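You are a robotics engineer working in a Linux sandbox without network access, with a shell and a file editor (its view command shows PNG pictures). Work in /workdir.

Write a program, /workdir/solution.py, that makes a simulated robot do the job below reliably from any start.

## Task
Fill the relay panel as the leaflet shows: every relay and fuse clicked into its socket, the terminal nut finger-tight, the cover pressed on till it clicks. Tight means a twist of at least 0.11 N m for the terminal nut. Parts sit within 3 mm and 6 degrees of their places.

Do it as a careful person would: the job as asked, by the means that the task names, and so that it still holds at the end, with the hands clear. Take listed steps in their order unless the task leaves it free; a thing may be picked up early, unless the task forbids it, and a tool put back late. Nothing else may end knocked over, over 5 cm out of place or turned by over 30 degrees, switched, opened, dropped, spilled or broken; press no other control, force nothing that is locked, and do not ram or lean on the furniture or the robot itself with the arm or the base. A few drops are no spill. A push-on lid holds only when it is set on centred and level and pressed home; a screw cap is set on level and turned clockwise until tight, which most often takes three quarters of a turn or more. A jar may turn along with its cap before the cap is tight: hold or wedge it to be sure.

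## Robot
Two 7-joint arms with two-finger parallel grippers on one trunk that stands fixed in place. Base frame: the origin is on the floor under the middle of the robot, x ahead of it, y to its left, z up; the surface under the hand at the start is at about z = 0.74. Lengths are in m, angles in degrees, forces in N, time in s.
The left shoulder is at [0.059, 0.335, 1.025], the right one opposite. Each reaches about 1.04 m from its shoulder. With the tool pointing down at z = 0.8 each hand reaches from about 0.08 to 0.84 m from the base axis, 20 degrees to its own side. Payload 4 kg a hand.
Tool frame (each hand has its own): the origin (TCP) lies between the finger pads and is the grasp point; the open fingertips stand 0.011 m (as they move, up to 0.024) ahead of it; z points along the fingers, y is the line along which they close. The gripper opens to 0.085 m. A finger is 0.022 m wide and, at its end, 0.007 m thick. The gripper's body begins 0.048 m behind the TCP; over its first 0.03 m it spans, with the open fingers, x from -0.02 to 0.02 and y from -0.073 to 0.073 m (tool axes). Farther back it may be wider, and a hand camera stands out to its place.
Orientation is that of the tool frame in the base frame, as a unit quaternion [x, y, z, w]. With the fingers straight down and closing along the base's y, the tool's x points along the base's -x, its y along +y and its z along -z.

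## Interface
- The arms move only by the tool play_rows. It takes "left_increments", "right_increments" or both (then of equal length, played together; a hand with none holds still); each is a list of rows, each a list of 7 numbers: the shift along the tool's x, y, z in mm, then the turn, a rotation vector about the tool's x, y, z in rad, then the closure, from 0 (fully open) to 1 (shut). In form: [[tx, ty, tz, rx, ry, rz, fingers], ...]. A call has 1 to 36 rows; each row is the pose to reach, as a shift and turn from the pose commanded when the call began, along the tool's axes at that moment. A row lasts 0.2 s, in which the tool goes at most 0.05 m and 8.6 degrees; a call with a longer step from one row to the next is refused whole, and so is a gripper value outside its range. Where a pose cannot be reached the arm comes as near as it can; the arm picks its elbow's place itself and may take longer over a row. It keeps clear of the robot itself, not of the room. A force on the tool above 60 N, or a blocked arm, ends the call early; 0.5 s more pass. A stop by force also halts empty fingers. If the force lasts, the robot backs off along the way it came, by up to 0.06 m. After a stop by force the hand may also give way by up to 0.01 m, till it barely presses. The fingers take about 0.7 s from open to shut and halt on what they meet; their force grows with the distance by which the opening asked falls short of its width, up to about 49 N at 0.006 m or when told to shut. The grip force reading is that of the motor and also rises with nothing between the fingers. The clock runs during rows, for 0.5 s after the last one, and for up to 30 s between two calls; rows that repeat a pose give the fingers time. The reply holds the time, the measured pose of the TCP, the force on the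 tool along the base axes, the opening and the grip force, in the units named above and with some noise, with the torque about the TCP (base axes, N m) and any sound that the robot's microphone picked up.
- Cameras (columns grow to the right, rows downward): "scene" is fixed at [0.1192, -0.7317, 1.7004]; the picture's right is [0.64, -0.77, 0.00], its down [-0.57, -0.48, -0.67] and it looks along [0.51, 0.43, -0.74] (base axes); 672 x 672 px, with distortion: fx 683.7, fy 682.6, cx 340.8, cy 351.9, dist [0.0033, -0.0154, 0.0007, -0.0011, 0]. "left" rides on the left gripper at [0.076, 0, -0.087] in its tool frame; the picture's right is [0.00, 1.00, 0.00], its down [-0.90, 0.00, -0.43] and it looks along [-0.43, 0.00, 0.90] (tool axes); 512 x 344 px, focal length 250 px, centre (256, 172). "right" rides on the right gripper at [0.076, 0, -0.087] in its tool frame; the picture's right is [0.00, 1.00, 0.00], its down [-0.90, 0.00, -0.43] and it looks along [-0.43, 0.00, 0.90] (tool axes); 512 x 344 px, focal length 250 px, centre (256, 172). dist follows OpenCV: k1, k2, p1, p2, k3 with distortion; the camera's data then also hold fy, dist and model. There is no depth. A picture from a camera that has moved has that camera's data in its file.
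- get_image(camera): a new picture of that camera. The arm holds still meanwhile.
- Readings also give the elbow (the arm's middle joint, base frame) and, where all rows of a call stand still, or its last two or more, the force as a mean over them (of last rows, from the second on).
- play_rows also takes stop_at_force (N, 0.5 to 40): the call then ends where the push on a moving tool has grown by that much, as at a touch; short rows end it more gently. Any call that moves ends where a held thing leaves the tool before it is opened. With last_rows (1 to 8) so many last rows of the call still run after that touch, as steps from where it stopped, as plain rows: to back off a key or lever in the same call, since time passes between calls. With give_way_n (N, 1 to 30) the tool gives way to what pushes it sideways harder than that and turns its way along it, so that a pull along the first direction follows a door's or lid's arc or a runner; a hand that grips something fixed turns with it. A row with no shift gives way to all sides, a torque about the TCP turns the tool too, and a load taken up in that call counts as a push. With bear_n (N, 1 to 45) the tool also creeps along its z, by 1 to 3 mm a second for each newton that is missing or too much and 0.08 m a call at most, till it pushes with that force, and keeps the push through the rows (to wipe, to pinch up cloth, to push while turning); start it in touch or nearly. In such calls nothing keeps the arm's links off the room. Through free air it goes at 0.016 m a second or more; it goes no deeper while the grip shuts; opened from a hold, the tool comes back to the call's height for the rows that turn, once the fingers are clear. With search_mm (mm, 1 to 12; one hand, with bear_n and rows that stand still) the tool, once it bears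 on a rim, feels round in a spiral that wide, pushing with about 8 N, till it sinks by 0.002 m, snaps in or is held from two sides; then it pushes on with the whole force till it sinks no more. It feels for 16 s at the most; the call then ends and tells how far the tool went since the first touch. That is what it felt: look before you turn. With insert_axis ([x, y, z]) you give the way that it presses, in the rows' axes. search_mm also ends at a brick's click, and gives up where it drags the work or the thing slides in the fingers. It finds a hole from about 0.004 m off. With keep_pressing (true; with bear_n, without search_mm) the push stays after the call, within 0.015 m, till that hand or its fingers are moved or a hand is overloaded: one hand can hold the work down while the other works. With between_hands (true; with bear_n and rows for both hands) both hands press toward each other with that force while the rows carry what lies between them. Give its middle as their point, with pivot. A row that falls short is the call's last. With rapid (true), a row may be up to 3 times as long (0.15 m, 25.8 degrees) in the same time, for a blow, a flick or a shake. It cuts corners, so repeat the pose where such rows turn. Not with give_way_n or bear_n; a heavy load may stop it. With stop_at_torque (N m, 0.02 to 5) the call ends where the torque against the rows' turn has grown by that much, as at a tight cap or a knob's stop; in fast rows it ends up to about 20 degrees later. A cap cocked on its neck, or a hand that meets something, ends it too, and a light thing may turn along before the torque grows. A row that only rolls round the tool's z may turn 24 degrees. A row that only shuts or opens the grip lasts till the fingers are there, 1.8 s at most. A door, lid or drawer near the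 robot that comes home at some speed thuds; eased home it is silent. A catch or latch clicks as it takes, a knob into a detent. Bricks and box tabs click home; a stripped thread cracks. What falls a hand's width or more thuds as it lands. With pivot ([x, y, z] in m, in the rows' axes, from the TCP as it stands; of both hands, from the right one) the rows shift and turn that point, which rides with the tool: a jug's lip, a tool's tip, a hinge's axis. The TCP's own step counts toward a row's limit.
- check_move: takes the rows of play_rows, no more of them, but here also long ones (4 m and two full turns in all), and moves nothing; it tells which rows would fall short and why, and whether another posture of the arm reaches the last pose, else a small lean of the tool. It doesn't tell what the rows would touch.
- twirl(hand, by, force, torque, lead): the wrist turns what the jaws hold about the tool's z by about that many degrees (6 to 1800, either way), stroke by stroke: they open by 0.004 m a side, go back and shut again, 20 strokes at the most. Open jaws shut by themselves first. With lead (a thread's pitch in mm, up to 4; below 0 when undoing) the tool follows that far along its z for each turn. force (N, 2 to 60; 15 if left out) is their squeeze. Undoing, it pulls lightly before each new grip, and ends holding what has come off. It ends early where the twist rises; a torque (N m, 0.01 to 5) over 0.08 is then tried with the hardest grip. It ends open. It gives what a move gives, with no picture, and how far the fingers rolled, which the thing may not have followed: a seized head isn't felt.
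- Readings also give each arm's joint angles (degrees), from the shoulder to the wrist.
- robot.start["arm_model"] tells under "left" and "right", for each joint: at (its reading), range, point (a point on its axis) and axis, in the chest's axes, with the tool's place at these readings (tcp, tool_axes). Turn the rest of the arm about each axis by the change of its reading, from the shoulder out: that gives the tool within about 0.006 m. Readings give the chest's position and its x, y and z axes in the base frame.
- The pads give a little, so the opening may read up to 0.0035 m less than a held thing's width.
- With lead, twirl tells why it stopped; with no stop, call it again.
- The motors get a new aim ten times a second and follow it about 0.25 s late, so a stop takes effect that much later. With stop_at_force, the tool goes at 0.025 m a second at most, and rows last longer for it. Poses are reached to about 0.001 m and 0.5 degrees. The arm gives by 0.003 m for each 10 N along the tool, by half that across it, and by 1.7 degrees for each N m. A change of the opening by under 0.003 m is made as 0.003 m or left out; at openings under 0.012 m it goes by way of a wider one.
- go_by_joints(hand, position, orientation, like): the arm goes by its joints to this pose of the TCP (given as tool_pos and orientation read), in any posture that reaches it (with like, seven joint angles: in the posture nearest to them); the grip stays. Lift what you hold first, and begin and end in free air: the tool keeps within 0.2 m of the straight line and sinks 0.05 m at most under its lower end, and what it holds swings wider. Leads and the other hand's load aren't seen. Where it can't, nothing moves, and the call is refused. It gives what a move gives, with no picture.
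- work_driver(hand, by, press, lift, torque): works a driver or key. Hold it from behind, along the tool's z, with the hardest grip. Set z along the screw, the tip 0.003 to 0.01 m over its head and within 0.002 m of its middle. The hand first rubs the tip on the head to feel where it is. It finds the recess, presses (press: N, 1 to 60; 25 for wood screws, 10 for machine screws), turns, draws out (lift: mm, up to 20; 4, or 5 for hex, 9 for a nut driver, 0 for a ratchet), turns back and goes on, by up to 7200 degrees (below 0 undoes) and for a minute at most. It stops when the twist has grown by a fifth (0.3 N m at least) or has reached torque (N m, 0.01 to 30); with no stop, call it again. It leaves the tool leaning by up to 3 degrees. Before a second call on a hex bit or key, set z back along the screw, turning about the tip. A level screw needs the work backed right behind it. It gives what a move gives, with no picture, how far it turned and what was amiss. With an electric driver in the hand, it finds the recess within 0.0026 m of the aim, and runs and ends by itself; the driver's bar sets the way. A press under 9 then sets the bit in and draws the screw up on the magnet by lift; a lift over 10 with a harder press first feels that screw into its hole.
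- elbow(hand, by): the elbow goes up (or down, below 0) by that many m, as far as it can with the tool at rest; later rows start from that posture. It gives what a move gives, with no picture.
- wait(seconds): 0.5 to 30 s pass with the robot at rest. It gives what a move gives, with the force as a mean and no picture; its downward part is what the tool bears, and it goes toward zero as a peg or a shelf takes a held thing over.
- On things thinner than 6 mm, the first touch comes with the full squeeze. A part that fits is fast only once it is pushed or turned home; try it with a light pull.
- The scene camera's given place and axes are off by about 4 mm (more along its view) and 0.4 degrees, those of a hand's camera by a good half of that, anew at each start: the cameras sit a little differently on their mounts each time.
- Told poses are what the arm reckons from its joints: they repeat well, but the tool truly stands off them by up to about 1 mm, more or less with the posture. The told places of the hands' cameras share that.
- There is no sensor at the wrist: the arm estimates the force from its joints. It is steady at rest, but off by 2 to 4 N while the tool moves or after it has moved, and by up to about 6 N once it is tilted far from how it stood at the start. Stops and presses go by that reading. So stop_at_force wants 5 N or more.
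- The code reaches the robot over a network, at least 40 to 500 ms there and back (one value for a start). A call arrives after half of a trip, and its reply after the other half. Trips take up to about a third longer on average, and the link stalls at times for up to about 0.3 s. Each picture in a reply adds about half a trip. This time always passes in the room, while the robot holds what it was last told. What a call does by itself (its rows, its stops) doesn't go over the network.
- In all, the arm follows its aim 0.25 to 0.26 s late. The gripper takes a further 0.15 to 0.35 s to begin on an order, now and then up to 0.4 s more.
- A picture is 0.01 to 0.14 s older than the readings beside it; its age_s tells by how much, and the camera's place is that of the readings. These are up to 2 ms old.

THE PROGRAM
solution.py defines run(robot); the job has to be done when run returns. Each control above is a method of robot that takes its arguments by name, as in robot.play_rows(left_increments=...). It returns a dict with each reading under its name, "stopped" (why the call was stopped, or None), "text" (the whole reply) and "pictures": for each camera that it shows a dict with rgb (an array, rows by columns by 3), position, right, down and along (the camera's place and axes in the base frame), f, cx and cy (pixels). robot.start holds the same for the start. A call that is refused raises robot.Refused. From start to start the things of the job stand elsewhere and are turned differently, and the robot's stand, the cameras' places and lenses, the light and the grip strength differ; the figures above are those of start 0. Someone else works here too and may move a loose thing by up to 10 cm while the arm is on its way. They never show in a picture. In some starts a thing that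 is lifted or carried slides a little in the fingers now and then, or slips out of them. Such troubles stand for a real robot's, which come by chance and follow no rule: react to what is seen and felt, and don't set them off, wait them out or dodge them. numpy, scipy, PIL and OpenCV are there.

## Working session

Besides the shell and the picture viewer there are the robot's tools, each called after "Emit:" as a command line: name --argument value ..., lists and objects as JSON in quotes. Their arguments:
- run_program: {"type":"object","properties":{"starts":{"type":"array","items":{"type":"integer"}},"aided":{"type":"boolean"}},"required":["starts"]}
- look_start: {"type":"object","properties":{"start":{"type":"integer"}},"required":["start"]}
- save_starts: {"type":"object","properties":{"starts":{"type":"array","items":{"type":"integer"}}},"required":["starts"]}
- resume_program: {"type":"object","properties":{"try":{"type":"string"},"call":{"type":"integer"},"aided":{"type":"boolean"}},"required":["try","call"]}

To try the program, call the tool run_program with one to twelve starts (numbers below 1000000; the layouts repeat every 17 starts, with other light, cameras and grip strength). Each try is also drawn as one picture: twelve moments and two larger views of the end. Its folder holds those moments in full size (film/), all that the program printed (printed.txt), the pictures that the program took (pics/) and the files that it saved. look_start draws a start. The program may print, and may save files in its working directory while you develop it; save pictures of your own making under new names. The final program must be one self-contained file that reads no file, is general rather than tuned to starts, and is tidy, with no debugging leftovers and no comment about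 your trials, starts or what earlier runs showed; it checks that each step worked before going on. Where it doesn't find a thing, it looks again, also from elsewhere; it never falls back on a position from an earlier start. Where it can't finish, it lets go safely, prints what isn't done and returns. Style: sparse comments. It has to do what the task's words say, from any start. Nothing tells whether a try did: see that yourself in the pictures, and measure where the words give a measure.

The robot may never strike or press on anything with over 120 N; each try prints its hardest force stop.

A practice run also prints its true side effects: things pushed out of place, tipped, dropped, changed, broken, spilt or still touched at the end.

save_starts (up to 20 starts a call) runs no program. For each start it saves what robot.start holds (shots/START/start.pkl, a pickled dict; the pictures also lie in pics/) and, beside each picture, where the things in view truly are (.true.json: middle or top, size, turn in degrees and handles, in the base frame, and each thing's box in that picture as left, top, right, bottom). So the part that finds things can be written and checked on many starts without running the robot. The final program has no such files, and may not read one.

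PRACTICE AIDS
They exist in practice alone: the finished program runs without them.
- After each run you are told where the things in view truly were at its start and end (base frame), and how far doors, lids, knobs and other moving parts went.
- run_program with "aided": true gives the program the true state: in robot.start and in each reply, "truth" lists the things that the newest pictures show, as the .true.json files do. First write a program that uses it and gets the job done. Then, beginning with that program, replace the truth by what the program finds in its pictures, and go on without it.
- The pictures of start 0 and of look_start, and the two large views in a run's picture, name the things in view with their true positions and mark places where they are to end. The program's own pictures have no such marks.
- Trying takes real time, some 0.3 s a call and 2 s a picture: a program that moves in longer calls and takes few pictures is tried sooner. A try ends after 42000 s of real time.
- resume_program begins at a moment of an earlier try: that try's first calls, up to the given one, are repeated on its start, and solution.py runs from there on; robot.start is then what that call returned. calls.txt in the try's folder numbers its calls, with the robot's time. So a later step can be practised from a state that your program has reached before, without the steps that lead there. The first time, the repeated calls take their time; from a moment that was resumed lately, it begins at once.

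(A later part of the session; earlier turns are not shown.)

```bash
cd /workdir && cat src/c_rig.py src/d_view.py
```

```text
class Rig:
    """The robot's controls, in terms of tool poses in the base frame."""

    def __init__(self, robot):
        self.robot = robot
        self.arms = [Arm(robot.start, side) for side in SIDES]
        self.sounds = ""
        self.lost = None

    def other(self, arm):
        return self.arms[arm is self.arms[0]]

    def holder(self):
        return next((arm for arm in self.arms if arm.load), None)

    def call(self, name, **arguments):
        try:
            return getattr(self.robot, name)(**arguments)
        except self.robot.Refused as refusal:
            raise Refusal(f"{name} was refused: {refusal}")

    def take_in(self, reply, arm, goal):
        """Reads the reply to a move; tells why the move stopped, or None."""
        for each in self.arms:
            each.read(reply)
        self.sounds += "".join(line for line in reply["text"].splitlines() if line.startswith("heard"))
        arrived = goal is not None and not reply["stopped"] and np.less(gap(arm.T, goal), (5 * MM, 3)).all()
        arm.aim = (goal if arrived else arm.T).copy()
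        for each in self.arms:
            if each.load and each.width < each.span - 4 * MM:
                self.lost, each.load = replace(each.load, T=each.T @ each.load.T), None
                raise Trouble(f"the {self.lost.name} slipped out of the {each.side} hand")
        return reply["stopped"]

    def clicked(self):
        return "snap" in self.sounds or "click" in self.sounds

    def play(self, arm, poses, closures=None, **options):
        """Plays these poses as rows; tells why the call stopped, or None."""
        closures = closures or [arm.closure] * len(poses)
        steps = [untwist(inv(arm.aim) @ T) for T in poses]
        rows = [[*(v[:3] / MM).tolist(), *v[3:].tolist(), closure] for v, closure in zip(steps, closures)]
        reply = self.call("play_rows", **{arm.side + "_increments": rows}, **options)
        arm.closure = closures[-1]
        return self.take_in(reply, arm, None if "bear_n" in options else poses[-1])

    def line(self, arm, T, step=0.04, **options):
        """Moves straight to a pose; tells why it stopped, or None."""
        poses = between(arm.aim, T, step)
        for i in range(0, len(poses), 30):
            stopped = self.play(arm, poses[i:i + 30], **options)
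            if stopped:
                return stopped
        return None

    def check_arrival(self, arm, T, stopped):
        if stopped or gap(arm.T, T)[0] > 6 * MM:
            raise (Trouble if stopped else Refusal)(f"the {arm.side} hand did not get there ({stopped or 'out of reach'})")

    def move(self, arm, T, step=0.04):
        if not np.less(gap(arm.aim, T), (0.2 * MM, 0.1)).all():
            self.check_arrival(arm, T, self.line(arm, T, step))

    def feel(self, arm, T, step=2.5 * MM, force=8):
        """Moves to a pose or till it touches something; tells how far it fell short."""
        self.line(arm, T, step, stop_at_force=force)
        return gap(arm.T, T)[0]

    def wiggle_in(self, arm):
        """Feels round for the way in under the load, and bears down once it is found."""
        self.play(arm, [arm.aim] * 5, bear_n=45, search_mm=4, insert_axis=(-arm.aim[2, :3]).tolist())

    def shove(self, arm):
        self.feel(arm, shift(z=-0.05) @ arm.aim, 1.8 * MM, 40)

    def twirl(self, arm, degrees):
        """One stroke on the nut, clockwise or back; tells whether it met the torque."""
        reply = self.call("twirl", hand=arm.side, by=degrees, force=15, torque=TORQUE, lead=math.copysign(LEAD / MM, degrees))
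        self.take_in(reply, arm, None)
        arm.closure = closure_for(arm.width)
        return "torque asked for" in reply["text"]

    def grip(self, arm, width):
        if abs(closure_for(width) - arm.closure) > 0.005:
            self.play(arm, [arm.aim], [closure_for(width)])

    def release(self, arm, by):
        arm.load = None
        self.grip(arm, arm.span + by)

    def swing(self, arm, T, q, splits=2):
        """Goes by the joints to a pose, in the posture q; a swing that is refused is tried in halves."""
        try:
            reply = self.call("go_by_joints", hand=arm.side, position=T[:3, 3].tolist(), like=np.degrees(q).tolist(),
                              orientation=Rotation.from_matrix(T[:3, :3]).as_quat().tolist())
        except Refusal:
            if not splits:
                raise
            half = (arm.q + q) / 2
            self.swing(arm, arm.forward(half)[0], half, splits - 1)
            self.swing(arm, T, q, splits - 1)
        else:
            self.check_arrival(arm, T, self.take_in(reply, arm, T))

    @contextmanager
    def visiting(self, arm, opening=None):
        """Whatever happens meanwhile, the hand comes back the way it went; with no load, it opens first."""
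        outside = arm.aim.copy()
        try:
            yield
        finally:
            if opening and not arm.load and arm.closure > closure_for(opening):
                self.grip(arm, opening)
            self.line(arm, outside, 0.02)

    def shoot(self, arm):
        """A picture by an arm's camera, with the boxes of the hands as they stand."""
        picture = self.call("get_image", camera=arm.side)["pictures"][arm.side]
        return picture, [(each.T, [grown(b, MM) for b in finger_boxes(each.width)] + HAND_BOXES[:1 if each is arm else None])
                         for each in self.arms]


# ---------------------------------------------------------------- pictures

TABLE = 0.74
FIELD_ORIGIN, FIELD_STEP, FIELD_SIZE = np.array([0.20, -0.85]), 3 * MM, (280, 560)
# hue, its tolerance, and the saturation at which a pixel half belongs to the colour
HUES = {"red": (0, 9, 0.38), "orange": (20, 6.5, 0.45), "yellow": (46, 7, 0.45), "green": (131, 14, 0.3),
        "blue": (222, 14, 0.36), "purple": (267, 18, 0.28), "wood": (31, 5, 0.25)}


def ramp(x, zero, one):
    return np.clip((x - zero) / (one - zero), 0, 1)


def blur(image, sigma):
    return cv2.GaussianBlur(image, (0, 0), sigma)


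def table_colour(pictures):
    """The commonest colour in these pictures, which serves as the camera's neutral grey."""
    pixels = np.concatenate([p["rgb"][:200:4, ::4].reshape(-1, 3) for p in pictures]) + 0.5
    colour = np.median(pixels, 0)
    for _ in range(4):
        ratio = pixels / colour
        level = ratio.mean(1)
        alike = (np.abs(ratio / level[:, None] - 1).max(1) < 0.05) & (np.abs(level - 1) < 0.25)
        if alike.sum() > 100:
            colour = np.median(pixels[alike], 0)
    return colour.astype(np.float32)


@dataclass(eq=False)
class Camera:
    grey: np.ndarray
    mount: np.ndarray = field(default_factory=pose)


class View:
    """A picture with its camera, and the depth of the known things that may hide others in it."""

    def __init__(self, picture, camera):
        self.camera = camera
        self.told = pose(np.column_stack([picture["right"], picture["down"], picture["along"]]), picture["position"])
        self.f, self.centre = float(picture["f"]), np.array([picture["cx"], picture["cy"]], np.float32)
        self.rgb = blur(picture["rgb"].astype(np.float32) / camera.grey, 0.7)
        self.size = np.array(self.rgb.shape[1::-1])
        self.hue, self.saturation, self.value = cv2.split(cv2.cvtColor(self.rgb, cv2.COLOR_RGB2HSV))
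        self.depth = np.full(self.rgb.shape[:2], 9.0, np.float32)
        gx, gy = cv2.Scharr(self.rgb, -1, 1, 0) / 32, cv2.Scharr(self.rgb, -1, 0, 1) / 32
        xx, yy, xy = (gx * gx).mean(2), (gy * gy).mean(2), (gx * gy).mean(2)
        slope = np.sqrt(xx + yy)
        strength = slope / (cv2.dilate(slope, np.ones((5, 5))) + 2.5 * np.median(slope) + 0.002)
        self.edges = np.dstack([xx - yy, 2 * xy]) * (strength / (xx + yy + 1e-12))[..., None]

    @property
    def T(self):
        return self.told @ self.camera.mount

    @property
    def eye(self):
        return self.T[:3, 3]

    def project(self, points):
        local = apply(inv(self.T), points)
        return self.centre + self.f * local[..., :2] / np.maximum(local[..., 2:], 1e-3), local[..., 2]

    def place(self, X):
        """Pixels of camera-frame points (poses by 3 by points), and whether nothing known hides them."""
        depth = np.maximum(X[:, 2], 1e-3)
        u, v = self.centre[0] + self.f * X[:, 0] / depth, self.centre[1] + self.f * X[:, 1] / depth
        return u, v, depth < cv2.remap(self.depth, u, v, cv2.INTER_NEAREST) + 3 * MM

    def shows(self, point, border=12, slack=0.02):
        pixel, depth = self.project(point)
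        if depth < 0.03 or (pixel < border).any() or (pixel > self.size - 1 - border).any():
            return False
        return depth < self.depth[int(pixel[1]), int(pixel[0])] + slack

    def block(self, T, boxes):
        C = inv(T) @ self.T
        for b in boxes:
            pixels, depth = self.project(apply(T, corners(b)))
            low, high = np.clip([pixels.min(0), pixels.max(0) + 2], 0, self.size).astype(int)
            if depth.max() < 0.01 or (high <= low).any():
                continue
            u = ((np.arange(low[0], high[0]) - self.centre[0]) / self.f).astype(np.float32)
            v = ((np.arange(low[1], high[1]) - self.centre[1]) / self.f).astype(np.float32)[:, None]
            enter, leave = 0.01, 9.0
            for (x, y, z, origin), ends in zip(C[:3].tolist(), b.T.tolist()):
                ray = 1 / (x * u + y * v + z + 1e-7)
                one, two = (ends[0] - origin) * ray, (ends[1] - origin) * ray
                enter, leave = np.maximum(enter, np.minimum(one, two)), np.minimum(leave, np.maximum(one, two))
            window = self.depth[low[1]:high[1], low[0]:high[0]]
            np.minimum(window, np.where(enter < leave, enter, 9.0), out=window)

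    def mask(self, colour):
        """How far each pixel belongs to a colour, from 0 to 1."""
        if colour in HUES:
            hue, tolerance, half = HUES[colour]
            off = np.abs((self.hue - hue + 180) % 360 - 180)
            return (ramp(off, 1.3 * tolerance, 0.7 * tolerance) * ramp(self.saturation, 0.6 * half, 1.4 * half)
                    * ramp(self.value, 0.25, 0.45))
        if colour == "black":
            return ramp(self.value, 0.68, 0.42) * ramp(self.saturation, 0.35, 0.2)
        tint = blur(self.rgb[..., 2] - self.rgb[..., 0], 1.5) / (blur(self.value, 1.5) + 0.05)
        if colour == "cream":
            return ramp(tint, -0.03, -0.08) * ramp(self.saturation, 0.32, 0.22) * ramp(self.value, 0.9, 1.15)
        neutral = ramp(cv2.dilate(self.saturation, np.ones((5, 5))), 0.26, 0.18) * ramp(self.value, 0.45, 0.6)
        if colour == "glass":
            return ramp(tint, 0.02, 0.05) * neutral
        around = cv2.medianBlur(np.uint8(ramp(tint[::4, ::4], -0.01, 0.054) * 255), 31) / np.float32(4000) - 0.01
        return ramp(tint - cv2.resize(around, tint.shape[::-1]), 0.008, 0.028) * neutral

    def layers(self, colour, sigma):
        """Edge directions, and a colour's mask with its slope, blurred for a search within sigma pixels."""
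        wide = math.hypot(sigma, 1.2)
        mask = blur(self.mask(colour), max(sigma, 0.8)) if colour else np.zeros_like(self.value)
        slope = [cv2.Scharr(mask, -1, *way) * (2.5 * wide / 32) for way in ((1, 0), (0, 1))]
        return np.dstack([blur(self.edges, sigma) * (wide / 1.2) ** 0.8, *slope]), mask


def field_points(z):
    i, j = np.indices(FIELD_SIZE)
    return np.dstack([FIELD_ORIGIN[0] + i * FIELD_STEP, FIELD_ORIGIN[1] + j * FIELD_STEP, np.full(FIELD_SIZE, z)])


def votes(views, colour, heights):
    """For level grids over the table: how far the views show the colour there (up to 0.5) or another (-0.5)."""
    total, count = np.zeros((2, len(heights), *FIELD_SIZE), np.float32)
    i, j = np.ogrid[:FIELD_SIZE[0], :FIELD_SIZE[1]]
    for view in views:
        image = np.dstack([view.mask(colour), view.depth])
        K = np.array([[view.f, 0, view.centre[0]], [0, view.f, view.centre[1]], [0, 0, 1]])
        for k, z in enumerate(heights):
            grid = np.array([[0, FIELD_STEP, FIELD_ORIGIN[0]], [FIELD_STEP, 0, FIELD_ORIGIN[1]], [0, 0, TABLE + z], [0, 0, 1]])
            H = K @ inv(view.T)[:3] @ grid
            seen = cv2.warpPerspective(image, H, FIELD_SIZE[::-1], flags=cv2.INTER_NEAREST | cv2.WARP_INVERSE_MAP)
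            depth = np.float32(H[2, 0] * j + H[2, 2]) + np.float32(H[2, 1] * i)
            weight = (depth > 0.03) & (depth < seen[..., 1]) & (depth < 0.65)
            total[k] += (seen[..., 0] - 0.5) * weight
            count[k] += weight
    return total / (count + 0.5), count


def search_flat(views, probes, yaws):
    """Best pose on the table for probes: (colour, height, [(box, weight), ...]). Gives the pose and its score."""
    maps = [votes(views, colour, [z])[0][0] for colour, z, _ in probes]
    reach = math.ceil(max(np.linalg.norm(np.abs(b[:, :2]).max(0)) for *_, zones in probes for b, _ in zones) / FIELD_STEP)
    offsets = np.dstack([*np.mgrid[-reach:reach + 1, -reach:reach + 1] * FIELD_STEP, np.zeros((2 * reach + 1,) * 2)])
    best = (None, -np.inf)
    for yaw in yaws:
        local, score = apply(turn("z", -yaw), offsets)[..., :2], 0
        for share, (*_, zones) in zip(maps, probes):
            inside = [((local >= b[0, :2]) & (local <= b[1, :2])).all(2) for b, _ in zones]
            kernel = sum(m * (weight / max(1, m.sum())) for m, (_, weight) in zip(inside, zones))
            score = score + cv2.filter2D(share, -1, kernel.astype(np.float32), borderType=cv2.BORDER_CONSTANT)
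        if score.max() > best[1]:
            at = FIELD_ORIGIN + np.array(np.unravel_index(score.argmax(), FIELD_SIZE)) * FIELD_STEP
            best = (shift(*at, TABLE) @ turn("z", yaw), float(score.max()))
    return best


# ---------------------------------------------------------------- fitting shapes to pictures

def rectangle(half_x, half_y, z, x=0.0, y=0.0):
    return np.array([(x + i * half_x, y + j * half_y, z) for i, j in ((1, 1), (-1, 1), (-1, -1), (1, -1))]) * MM


def polygon(sides, radius, z, x=0.0, y=0.0):
    return np.array([heading((k + 0.5) * 360 / sides) * radius + (x, y, z) for k in range(sides)]) * MM


def loop(ring):
    return list(zip(ring, np.roll(ring, -1, 0)))


class Shape:
    """Sample points on the edges and faces of a convex body between two rings, and on wires that it may hide."""

    def __init__(self, low, high, wires=(), step=7 * MM):
        self.core = np.array([np.r_[low, high].min(0), np.r_[low, high].max(0)])
        self.middle = self.core.mean(0)
        n = len(low)
        walls = [unit(np.cross(low[(k + 1) % n] - low[k], high[k] - low[k])) for k in range(n)]
        edges = [(*e, walls[k], -UP) for k, e in enumerate(loop(low))]
        edges += [(*e, walls[k], UP) for k, e in enumerate(loop(high))]
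        edges += [(low[k], high[k], walls[k - 1], walls[k]) for k in range(n)]
        edges += [(a, b, 0 * UP, 0 * UP) for a, b in wires]
        rows = []
        for a, b, one, two in edges:
            length = np.linalg.norm(b - a)
            count = max(1, round(length / step))
            along = unit(np.cross(one, two)) if one.any() else unit(b - a)
            rows += [[*(a + (b - a) * (k + 0.5) / count), *along, *one, *two, length / count] for k in range(count)]
        rows = np.array(rows, np.float32)
        self.points, self.along, self.one, self.two, self.length = np.hsplit(rows, [3, 6, 9, 12])
        self.wire = ~self.one.any(1)
        self.inner = (self.middle + 0.55 * (np.r_[low, high] - self.middle)).astype(np.float32)

    def outline(self, view, poses):
        """The edge samples for each pose: camera place, pixel, image normal, weight, and side of the body (or 0)."""
        C = (inv(view.T) @ poses).astype(np.float32)
        R, t = C[:, :3, :3], C[:, :3, 3:]
        eye = -(t.transpose(0, 2, 1) @ R)[:, 0]
        X = R @ self.points.T + t
        u, v, free = view.place(X)
        one, two = (eye @ n.T > (n * self.points).sum(1) for n in (self.one, self.two))
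        front = one | two
        if self.wire.any():
            front[:, self.wire] = ~hidden(self.points[self.wire], eye, self.core)
        normal = np.cross(X, R @ self.along.T, axis=1)
        size = np.hypot(normal[:, 0], normal[:, 1]) + 1e-9
        weight = self.length.T * (front & free) * np.minimum(size / np.maximum(X[:, 2], 1e-3), 1)
        return X, u, v, normal[:, 0] / size, normal[:, 1] / size, weight, two.astype(np.float32) - one

    def evidence(self, view, layers, poses, tinted):
        """For each pose, how well the view bears it out, and the most that it could."""
        edges, mask = layers
        _, u, v, nx, ny, weight, rim = self.outline(view, poses)
        seen = cv2.remap(edges, u, v, cv2.INTER_LINEAR)
        score = seen[..., 0] * (nx * nx - ny * ny) + seen[..., 1] * 2 * nx * ny - 0.2
        score += tinted * (rim * (seen[..., 2] * nx + seen[..., 3] * ny) - 0.2 * np.abs(rim))
        got, most = (weight * score).sum(1), (weight * (1 + tinted * np.abs(rim))).sum(1) * 0.8
        C = (inv(view.T) @ poses).astype(np.float32)
        u, v, free = view.place(C[:, :3, :3] @ self.inner.T + C[:, :3, 3:])
        share = 0.3 * tinted * self.length[~self.wire].sum() / len(self.inner)
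        got += share * (free * (cv2.remap(mask, u, v, cv2.INTER_LINEAR) - 0.5)).sum(1)
        return got, most + 0.5 * share * free.sum(1)

    def matches(self, view, T, radius):
        """Picture edges near the samples: the samples' camera places, pixels per metre there, offsets and weights."""
        X, u, v, nx, ny, weight, _ = (a[0] for a in self.outline(view, T[None]))
        steps = np.linspace(-1, 1, 2 * math.ceil(3 * radius) + 3, dtype=np.float32) * (radius + 0.4)
        seen = cv2.remap(view.edges, u[:, None] + nx[:, None] * steps, v[:, None] + ny[:, None] * steps, cv2.INTER_CUBIC)
        line = seen[..., 0] * (nx * nx - ny * ny)[:, None] + seen[..., 1] * (2 * nx * ny)[:, None]
        before, here, after = line[:, :-2], line[:, 1:-1], line[:, 2:]
        merit = here * (here > before) * (here >= after) * np.exp(-(steps[1:-1] / radius) ** 2)
        at = np.arange(len(u)), merit.argmax(1)
        bend = np.minimum(before[at] - 2 * here[at] + after[at], -1e-6)
        offset = steps[1:-1][at[1]] + (steps[1] - steps[0]) * 0.5 * (before[at] - after[at]) / bend
        good = (weight > 0) & (merit[at] > 0.15)
        X, nx, ny = X.T[good], nx[good], ny[good]
        slope = np.column_stack([nx, ny, -(nx * X[:, 0] + ny * X[:, 1]) / X[:, 2]]) * view.f / X[:, 2:]
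        return X, slope, offset[good], (weight / self.length[:, 0] * here[at] ** 2)[good]


def sigmas(spread):
    return np.r_[np.multiply(spread[:3], MM), np.radians(spread[3:])]


def adjust(views, shapes, poses, spread, radii, cameras=(), frame=np.eye(3)):
    """Moves shapes, and the mounts of these cameras, till the shapes' edges lie on the pictures' edges.

    The spread (three mm, three degrees, along the frame's axes) tells how far a shape may be off."""
    poses = list(poses)
    scale = np.r_[np.tile(sigmas(spread), len(shapes)), np.tile(sigmas((2, 2, 2, 0.3, 0.3, 0.3)), len(cameras))]
    total = np.zeros(len(scale))
    for radius in radii:
        normal, pull = np.eye(len(scale)), -total
        for view, (k, shape) in itertools.product(views, enumerate(shapes)):
            X, slope, offset, weight = shape.matches(view, poses[k], radius)
            J = np.zeros((len(X), len(scale)))
            arm, way = apply(view.T, X) - apply(poses[k], shape.middle), slope @ view.T[:3, :3].T
            J[:, 6 * k:6 * k + 6] = np.c_[way @ frame, np.cross(arm, way) @ frame]
            if view.camera in cameras:
                at = 6 * (len(shapes) + cameras.index(view.camera))
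                J[:, at:at + 6] = -np.c_[slope, np.cross(X, slope)]
            weighted = (J * scale).T * (weight / (1 + (2 * offset / radius) ** 2))
            normal, pull = normal + weighted @ (J * scale), pull + weighted @ offset
        step = np.linalg.solve(normal, pull)
        total += step
        steps = (step * scale).reshape(-1, 6)
        for k, shape in enumerate(shapes):
            about = pose(frame, apply(poses[k], shape.middle))
            poses[k] = about @ twist(steps[k]) @ inv(about) @ poses[k]
        for camera, v in zip(cameras, steps[len(shapes):]):
            camera.mount = camera.mount @ twist(v)
    return poses


class Fit:
    """Searches the pose of a shape that agrees best with some views."""

    def __init__(self, views, colour, near, prior=None):
        self.views, self.colour, self.near, self.prior = views, colour, near, prior
        self.tinted = {None: 0.0, "grey": 0.4}.get(colour, 1.0)
        self.random = np.random.default_rng(0)
        self.cache = {}

    def layers(self, reach):
        if reach not in self.cache:
            self.cache[reach] = [v.layers(self.colour, max(0.5, reach * v.f / max(0.05, v.project(self.near)[1])))
                                 for v in self.views]
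        return self.cache[reach]

    def weigh(self, shape, poses, reach):
        return np.sum([shape.evidence(view, layers, poses, self.tinted)
                       for view, layers in zip(self.views, self.layers(reach))], 0)

    def score(self, shape, poses, reach):
        got = self.weigh(shape, poses, reach)[0] / (0.6 * shape.length.sum() * len(self.views))
        return got - self.prior(poses) if self.prior else got

    def quality(self, shape, T):
        got, most = self.weigh(shape, T[None], 0)[:, 0]
        return float(got / (most + 0.1 * shape.length.sum()))

    def climb(self, shape, seeds, spread, reach, rounds=6, crowd=40, frame=None):
        """Improves each seed by trying poses around it; spread is (mm, mm, mm, degrees, degrees, degrees).

        Gives the poses, best first, and their scores."""
        seeds = np.array(seeds)
        frame = np.eye(3) if frame is None else frame
        spread = sigmas(spread)
        rank = np.log(crowd / 5 + 0.5) - np.log(np.arange(1, crowd // 5 + 1))

        def moved(steps):
            steps = (steps * spread).reshape(len(seeds), -1, 2, 3) @ frame.T
            out = np.repeat(seeds[:, None], steps.shape[1], 1)
            turns = Rotation.from_rotvec(steps[:, :, 1].reshape(-1, 3)).as_matrix().reshape(*steps.shape[:2], 3, 3)
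            out[..., :3, :3] = turns @ out[..., :3, :3]
            out[..., :3, 3] += steps[:, :, 0] + (seeds[:, None, :3, :3] - out[..., :3, :3]) @ shape.middle
            return out.reshape(-1, 4, 4)

        for k in range(rounds):
            steps = self.random.standard_normal((len(seeds), crowd // 2, 6)) * 0.3 ** (k / rounds)
            steps = np.concatenate([steps, -steps], 1)
            order = np.argsort(-self.score(shape, moved(steps), reach).reshape(len(seeds), -1))[:, :len(rank)]
            seeds = moved(rank / rank.sum() @ np.take_along_axis(steps, order[..., None], 1))
        scores = self.score(shape, seeds, reach)
        order = np.argsort(-scores)
        return seeds[order], scores[order]

    def settle(self, shape, T, spread, reaches, frame=None):
        for k, reach in enumerate(reaches):
            T = self.climb(shape, [T], np.multiply(spread, 0.4 ** k), reach, 8, 60, frame)[0][0]
        return T
```

```bash
cd /workdir && cat src/e_things.py
```

```text
# ---------------------------------------------------------------- the things on the table

PITCH = 46
SOCKET_TOP = 43
# rows as the leaflet orders them: place across the panel (mm), and the parts from left to right
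ROWS = [(46, "grey black purple black grey"), (-8, "red yellow orange green blue"), (-47, "green blue yellow red orange")]
COLUMNS = [14 + PITCH * k for k in (2, 1, 0, -1, -2)]
STUD = (-28, -112)
LEAD, TORQUE = 1.25 * MM, 0.2
SOCKET_SIZES = [(16, 16), (6.6, 17.6), (6.6, 17.6)]


def socket_boxes(rows, columns, top):
    return [box((x - a, x + a), (y - b, y + b), (0, top)) for x, (a, b) in zip(rows, SOCKET_SIZES) for y in columns]


def top_wires(boxes):
    return [wire for b in boxes for wire in loop(corners(b)[[1, 3, 7, 5]])]


PANEL_SOCKETS = socket_boxes([x for x, _ in ROWS], COLUMNS, SOCKET_TOP)
PANEL_BOXES = [box(90, 150, (0, 8)), box(78.5, 133.5, (0, 22)), box(74.5, 129.5, (0, 28)), *PANEL_SOCKETS,
               box((STUD[0] - 10, STUD[0] + 10), (STUD[1] - 10, STUD[1] + 10), (0, 48)),
               box((78, 120), (-107, -93), (0, 22)), box((92, 126), (-118, -82), (0, 3))]
PANEL = Shape(rectangle(78.3, 133.3, 8), rectangle(78.3, 133.3, 21),
              top_wires([PANEL_BOXES[0], *PANEL_SOCKETS]) + loop(polygon(8, 11.5, 44, *STUD)), 14 * MM)
PANEL_PROBES = [("black", 0.028, [(box(78, 133, 0), 1)]),
                ("wood", 0.008, [(box(90, 150, 0), 6), (box(80, 135, 0), -4), (box(110, 170, 0), -2)])]

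WALLS = [box((380, 900), 2000, (0, 2000)), box(2000, (-1200, -670), (0, 2000))]

TRAY_BOXES = [box(85, 120, (0, 8)), *socket_boxes((48, -18, -62), PITCH * np.arange(-2, 3), 21)]
TRAY = Shape(rectangle(85, 120, 0), rectangle(85, 120, 7), top_wires(TRAY_BOXES[1:]), 14 * MM)
TRAY_PROBES = [("cream", 0.012, [(box(85, 120, 0), 4), (box(110, 145, 0), -4)])]

COVER_PROBES = [("glass", 0.04, [(box(130, 76, 0), 2.5), (box(165, 110, 0), -2)]),
                ("black", 0.066, [(box(40, 7, 0), 1), (box(55, 22, 0), -1)])]

# the leaflet stands like a tent; its frame lies under the middle of its foot edge, x to the back
LEAFLET_FACE = turn("y", 29.5)
LEAFLET_BOXES = [box((0, 110), 210, (0, 305))]
LEAFLET = Shape(rectangle(96, 210, 0, 96), rectangle(1, 210, 265, 151), step=20 * MM)
LEAFLET_PROBES = [("cream", 0.003, [(box((0, 12), 208, 0), 1), (box((-15, -1), 208, 0), -1),
                                    (box((0, 40), (215, 260), 0), -0.5), (box((0, 40), (-260, -215), 0), -0.5)])]


def best_views(views, point, count):
    """The views that show a point, nearest first."""
    return sorted((v for v in views if v.shows(point)), key=lambda v: np.linalg.norm(v.eye - point))[:count]


def find_flat(views, shape, probes, yaws, least):
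    """The pose of a thing that stands level on the table, or None if it shows less clearly than that."""
    T, score = search_flat(views, probes, yaws)
    if score < least:
        return None
    return adjust(views, [shape], [T], (8, 8, 0, 0, 0, 3), (7, 7, 6, 5, 4, 3, 2, 2, 1.5, 1.5))[0]


# ---------------------------------------------------------------- the loose parts

def blade_wires(places, half, length):
    ends = [np.array([(x - half, y, 0), (x - half, y, -length), (x + half, y, -length), (x + half, y, 0)]) * MM
            for x, y in places]
    return [wire for ring in ends for wire in loop(ring)[:3]]


class Kind:
    """A sort of part, gripped by its first box. That looks the same after each of the turns; the wires tell them apart."""

    def __init__(self, name, low, high, boxes, wires=(), turns=(np.eye(3),), step=4 * MM):
        self.name, self.boxes = name, boxes
        self.body = body = boxes[0]
        self.bare, self.whole = Shape(low, high), Shape(low, high, wires, step)
        self.skin = np.vstack([skin(b, 2 * step) for b in boxes])
        self.middle = self.bare.middle
        self.turns = [shift(*self.middle) @ pose(R) @ shift(*-self.middle) for R in turns]
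        self.tips = np.vstack([low, high, *(corners(b) for b in self.boxes[1:])])
        self.height = body[1, 2]
        cells = (np.indices((10, 10, 10)).reshape(3, -1).T + 0.5) / 10
        self.filling = body[0] + cells * (body[1] - body[0])


CUBE_TURNS = [axes(z, np.roll(np.abs(z), k)) for z in np.r_[np.eye(3), -np.eye(3)] for k in (1, 2)]
OVER = [np.eye(3), np.diag([1, -1, -1])]
RELAY = Kind("relay", rectangle(13.7, 13.7, 0.3), rectangle(13.7, 13.7, 25.7),
             [box(14, 14, (0, 26)), box(11.2, 8.5, (-12, 0))],
             blade_wires(itertools.product((-8, 8), repeat=2), 3.1, 12), CUBE_TURNS)
FUSE = Kind("fuse", rectangle(14.3, 3.3, 0), rectangle(14.6, 4.4, 22),
            [box(14.6, 4.45, (0, 22)), box(12.2, 0.5, (-11, 0))],
            blade_wires([(-8.2, 0), (8.2, 0)], 4, 11), OVER)
NUT = Kind("nut", polygon(8, 11, 0), polygon(8, 10.7, 18), [box(11, 11, (0, 19))], turns=OVER)
COVER = Kind("cover", rectangle(40, 7, 55), rectangle(40, 7, 77), [box(40, 7, (55, 77)), box(133.5, 78.5, (0, 55))],
             loop(rectangle(133.3, 78.3, 0)) + loop(rectangle(133.3, 78.3, 54.5)), step=10 * MM)
KINDS = {"grey": [RELAY], "black": [RELAY], "purple": [RELAY], "red": [FUSE, NUT],
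         "orange": [FUSE], "yellow": [FUSE], "green": [FUSE], "blue": [FUSE]}
# the leaflet's steps in their order: each part with its place on the panel
STEPS = [[(FUSE if row else RELAY, colour, shift(x * MM, y * MM, SOCKET_TOP * MM) @ turn("z", 90))
          for y, colour in zip(COLUMNS, colours.split())] for row, (x, colours) in enumerate(ROWS)]
STEPS += [[(NUT, "red", shift(*np.multiply(STUD, MM), 44 * MM) @ turn("z", 112.5))],
          [(COVER, "black", shift(z=22 * MM) @ turn("z", 90))]]
ANY_WAY = Rotation.from_quat(np.random.default_rng(0).standard_normal((700, 4))).as_matrix()
LYING = np.array([(turn("z", yaw) @ turn("x", 90))[:3, :3] for yaw in range(0, 360, 10)])


@dataclass(eq=False)
class Part:
    kind: Kind
    colour: str
    T: np.ndarray
    quality: float = 0.0

    @property
    def name(self):
        return f"{self.colour} {self.kind.name}" if self.kind in (RELAY, FUSE) else self.kind.name

    @property
    def at(self):
        return apply(self.T, self.kind.middle)


def sunk(points):
    """A prior against poses that put these points into the table."""
    return lambda poses: 40 * np.maximum(0, TABLE - MM - (poses[:, 2, :3] @ points.T + poses[:, 2, 3:]).min(1))


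FACE_X, FACE_Y = np.mgrid[-10:11, -10:11]


def face_score(views, T, score):
    """The mean score of the upright pictures (a pixel a mm) of a face at this pose, by how squarely it is seen."""
    points = apply(T, np.dstack([FACE_X, FACE_Y, 0 * FACE_X]).reshape(-1, 3) * MM)
    got, weights = 0.0, 0.3
    for view in views:
        facing = float(unit(view.eye - T[:3, 3]) @ T[:3, 2])
        u, v, free = (a.reshape(FACE_X.shape) for a in view.place(np.float32(apply(inv(view.T), points).T[None])))
        if facing > 0.3 and free.mean() > 0.7:
            patch = cv2.remap(view.value, u, v, cv2.INTER_LINEAR)
            got, weights = got + facing * score(patch / (patch.mean() + 0.2)), weights + facing
    return got / weights


def lettered(patch):
    marks = np.abs(np.gradient(patch, axis=0))
    line = min(marks[(np.abs(FACE_Y) < 4) & (side * FACE_X > 0)].mean() for side in (-1, 1))
    return line - 2 * max(marks[side * FACE_Y > 5].mean() for side in (-1, 1))


def holed(patch):
    radius = np.hypot(FACE_X, FACE_Y)
    return np.median(patch[np.abs(radius - 7) < 1.5]) - np.percentile(patch[radius < 4], 30) - 0.12


def markings(views, kind, T):
    """How far its ends speak for a pose: a relay's top has a line of print along the blades, the nut's foot a hole."""
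    top = T @ shift(z=2 * kind.middle[2])
    if kind is RELAY:
        return 2.5 * np.clip(face_score(views, top, lettered), 0, 0.05)
    if kind is NUT:
        return face_score(views, T @ DOWN, holed) - face_score(views, top, holed)
    return 0.0


def tell_ends(fit, kind, T, spread, trust=0.0):
    """Of the poses in which the body looks the same, the one that fits with its blades and markings."""
    poses, scores = fit.climb(kind.whole, [T @ way for way in kind.turns], spread, 0.7 * MM, 3, 20)
    scores += trust * (np.abs(poses[:, :3, 0] @ T[:3, 0]) + poses[:, :3, 2] @ T[:3, 2] > 1.8)
    scores += [markings(fit.views, kind, P) for P in poses]
    return poses[scores.argmax()]


def spill(views, kind, colour, T):
    """How many times larger than a part the patch of its colour is."""
    ratios = []
    for view in views:
        labels = cv2.connectedComponents(np.uint8(view.mask(colour) > 0.5))[1]
        hull = cv2.convexHull(np.int32(view.project(apply(T, corners(kind.body)))[0]))
        under = labels[cv2.fillConvexPoly(np.zeros(labels.shape, np.uint8), hull, 1) > 0]
        if under.any():
            ratios.append((labels == np.bincount(under[under > 0]).argmax()).sum() / len(under))
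    return np.median(ratios) if ratios else 0.0


def fit_part(views, kind, colour, near):
    """The pose of a part near a point, in any position."""
    fit = Fit(views, colour, near, sunk(kind.tips[:8]))
    turns = np.r_[ANY_WAY if kind is FUSE else ANY_WAY[:200], LYING, [turn("z", a)[:3, :3] for a in range(0, 180, 15)]]
    seeds = np.tile(np.eye(4), (len(turns), 1, 1))
    seeds[:, :3, :3], seeds[:, :3, 3] = turns, near - turns @ kind.middle
    seeds[:, 2, 3] += fit.prior(seeds) / 40
    seeds = seeds[np.argsort(-fit.score(kind.bare, seeds, 3 * MM))[:10]]
    seeds, _ = fit.climb(kind.bare, seeds, (4, 4, 4, 11, 11, 11), 2 * MM, 5, 30)
    seeds, _ = fit.climb(kind.bare, seeds[:4], (1.5, 1.5, 1.5, 6, 6, 6), 0.7 * MM)
    fit.prior = sunk(kind.tips)
    T = tell_ends(fit, kind, seeds[0], (0.6, 0.6, 0.6, 2, 2, 2))
    T = fit.climb(kind.whole, [T], (0.8, 0.8, 0.8, 3, 3, 3), 0, 6, 60)[0][0]
    excess = max(0.0, spill(views, kind, colour, T) - 1.4) if colour in HUES else 0.0
    return Part(kind, colour, T, fit.quality(kind.bare, T) - 0.25 * excess)


def fit_load(views, part, spread, turnable=True):
    """How a part sits between the pads, from views placed in the tool's frame, and how well that shows.

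    The spread (mm along the tool's x and z, degrees about its y) tells how far it is likely to be off."""
    kind = part.kind

    def prior(poses):
        off = (poses[:, :3, :3] @ kind.middle + poses[:, :3, 3] - part.at) / MM
        turned = np.degrees(np.arcsin(np.minimum(1, np.abs(poses[:, 0, :3] @ part.T[2, :3]))))
        return 0.025 * np.log1p((off[:, 0] / spread[0]) ** 2 + (off[:, 2] / spread[1]) ** 2 + (turned / spread[2]) ** 2)

    fit = Fit(views, part.colour if part.colour in HUES else None, part.at, prior)
    about = shift(*part.at)
    steps = np.arange(-8, 9, 2) * MM
    seeds = np.array([about @ shift(x, 0, z) @ turn("y", a) @ inv(about) @ part.T
                      for x, z, a in itertools.product(steps, steps, range(-24, 25, 6))])
    seeds = np.r_[[part.T], seeds[np.argsort(-fit.score(kind.bare, seeds, MM))[:7]]]
    seeds, _ = fit.climb(kind.bare, seeds, (1, 0.3, 1, 0.3, 3, 0.3), 0.5 * MM, 5, 30)
    T, fit.prior = seeds[0], None
    if turnable:
        turned = tell_ends(fit, kind, T, (0.5, 0.2, 0.5, 0, 0, 0), 0.04)
        T = turned if gap(turned, T)[1] > 45 else T
    return T, fit.quality(kind.bare, T)


def fit_cover(views, start):
    """The cover however it has come to rest after a fall from that pose."""
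    near = apply(start, COVER.middle)
    fit = Fit(views, "black", near, sunk(COVER.tips))
    steps = fit.random.standard_normal((6000, 6)) * sigmas((25, 25, 0, 14, 14, 10))
    steps[:, 2] = fit.random.uniform(TABLE + COVER.middle[2], near[2] + 0.01, len(steps)) - near[2]
    seeds = np.array([shift(*near) @ twist(step) @ shift(*-near) @ start for step in steps])
    seeds = seeds[np.argsort(-fit.score(COVER.bare, seeds, 4 * MM))[:16]]
    seeds, _ = fit.climb(COVER.bare, seeds, (5, 5, 5, 8, 8, 8), 2 * MM, 6, 40)
    seeds, _ = fit.climb(COVER.whole, seeds[:6], (1, 1, 1, 5, 5, 2), 2 * MM, 6, 60)
    T = fit.settle(COVER.whole, seeds[0], (1, 1, 1, 1.5, 1.5, 1), (MM, 0))
    return Part(COVER, "black", T, fit.quality(COVER.bare, T))


def spots(views, colour):
    """Places where the views agree on a small patch of this colour, the clearest first."""
    heights = np.array([5, 14, 25, 36, 48, 58]) * MM
    levels = []
    for z, share, count in zip(heights, *votes(views, colour, heights)):
        share = np.where(count > 1, share + 0.5, 0)
        around = blur(share, 9) / (blur(np.float32(count > 1), 9) + 0.01)
        levels.append(blur(share, 1.7 if colour in HUES else 2.6) - around - 2 * z)
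    levels = np.array(levels)
    best = levels.max(0)
    peaks = np.argwhere((best == ndimage.maximum_filter(best, 7)) & (best > 0.22))
    return [(np.r_[FIELD_ORIGIN + FIELD_STEP * peak, TABLE + heights[levels[:, peak[0], peak[1]].argmax()]], best[tuple(peak)])
            for peak in sorted(peaks, key=lambda peak: -best[tuple(peak)])]
```

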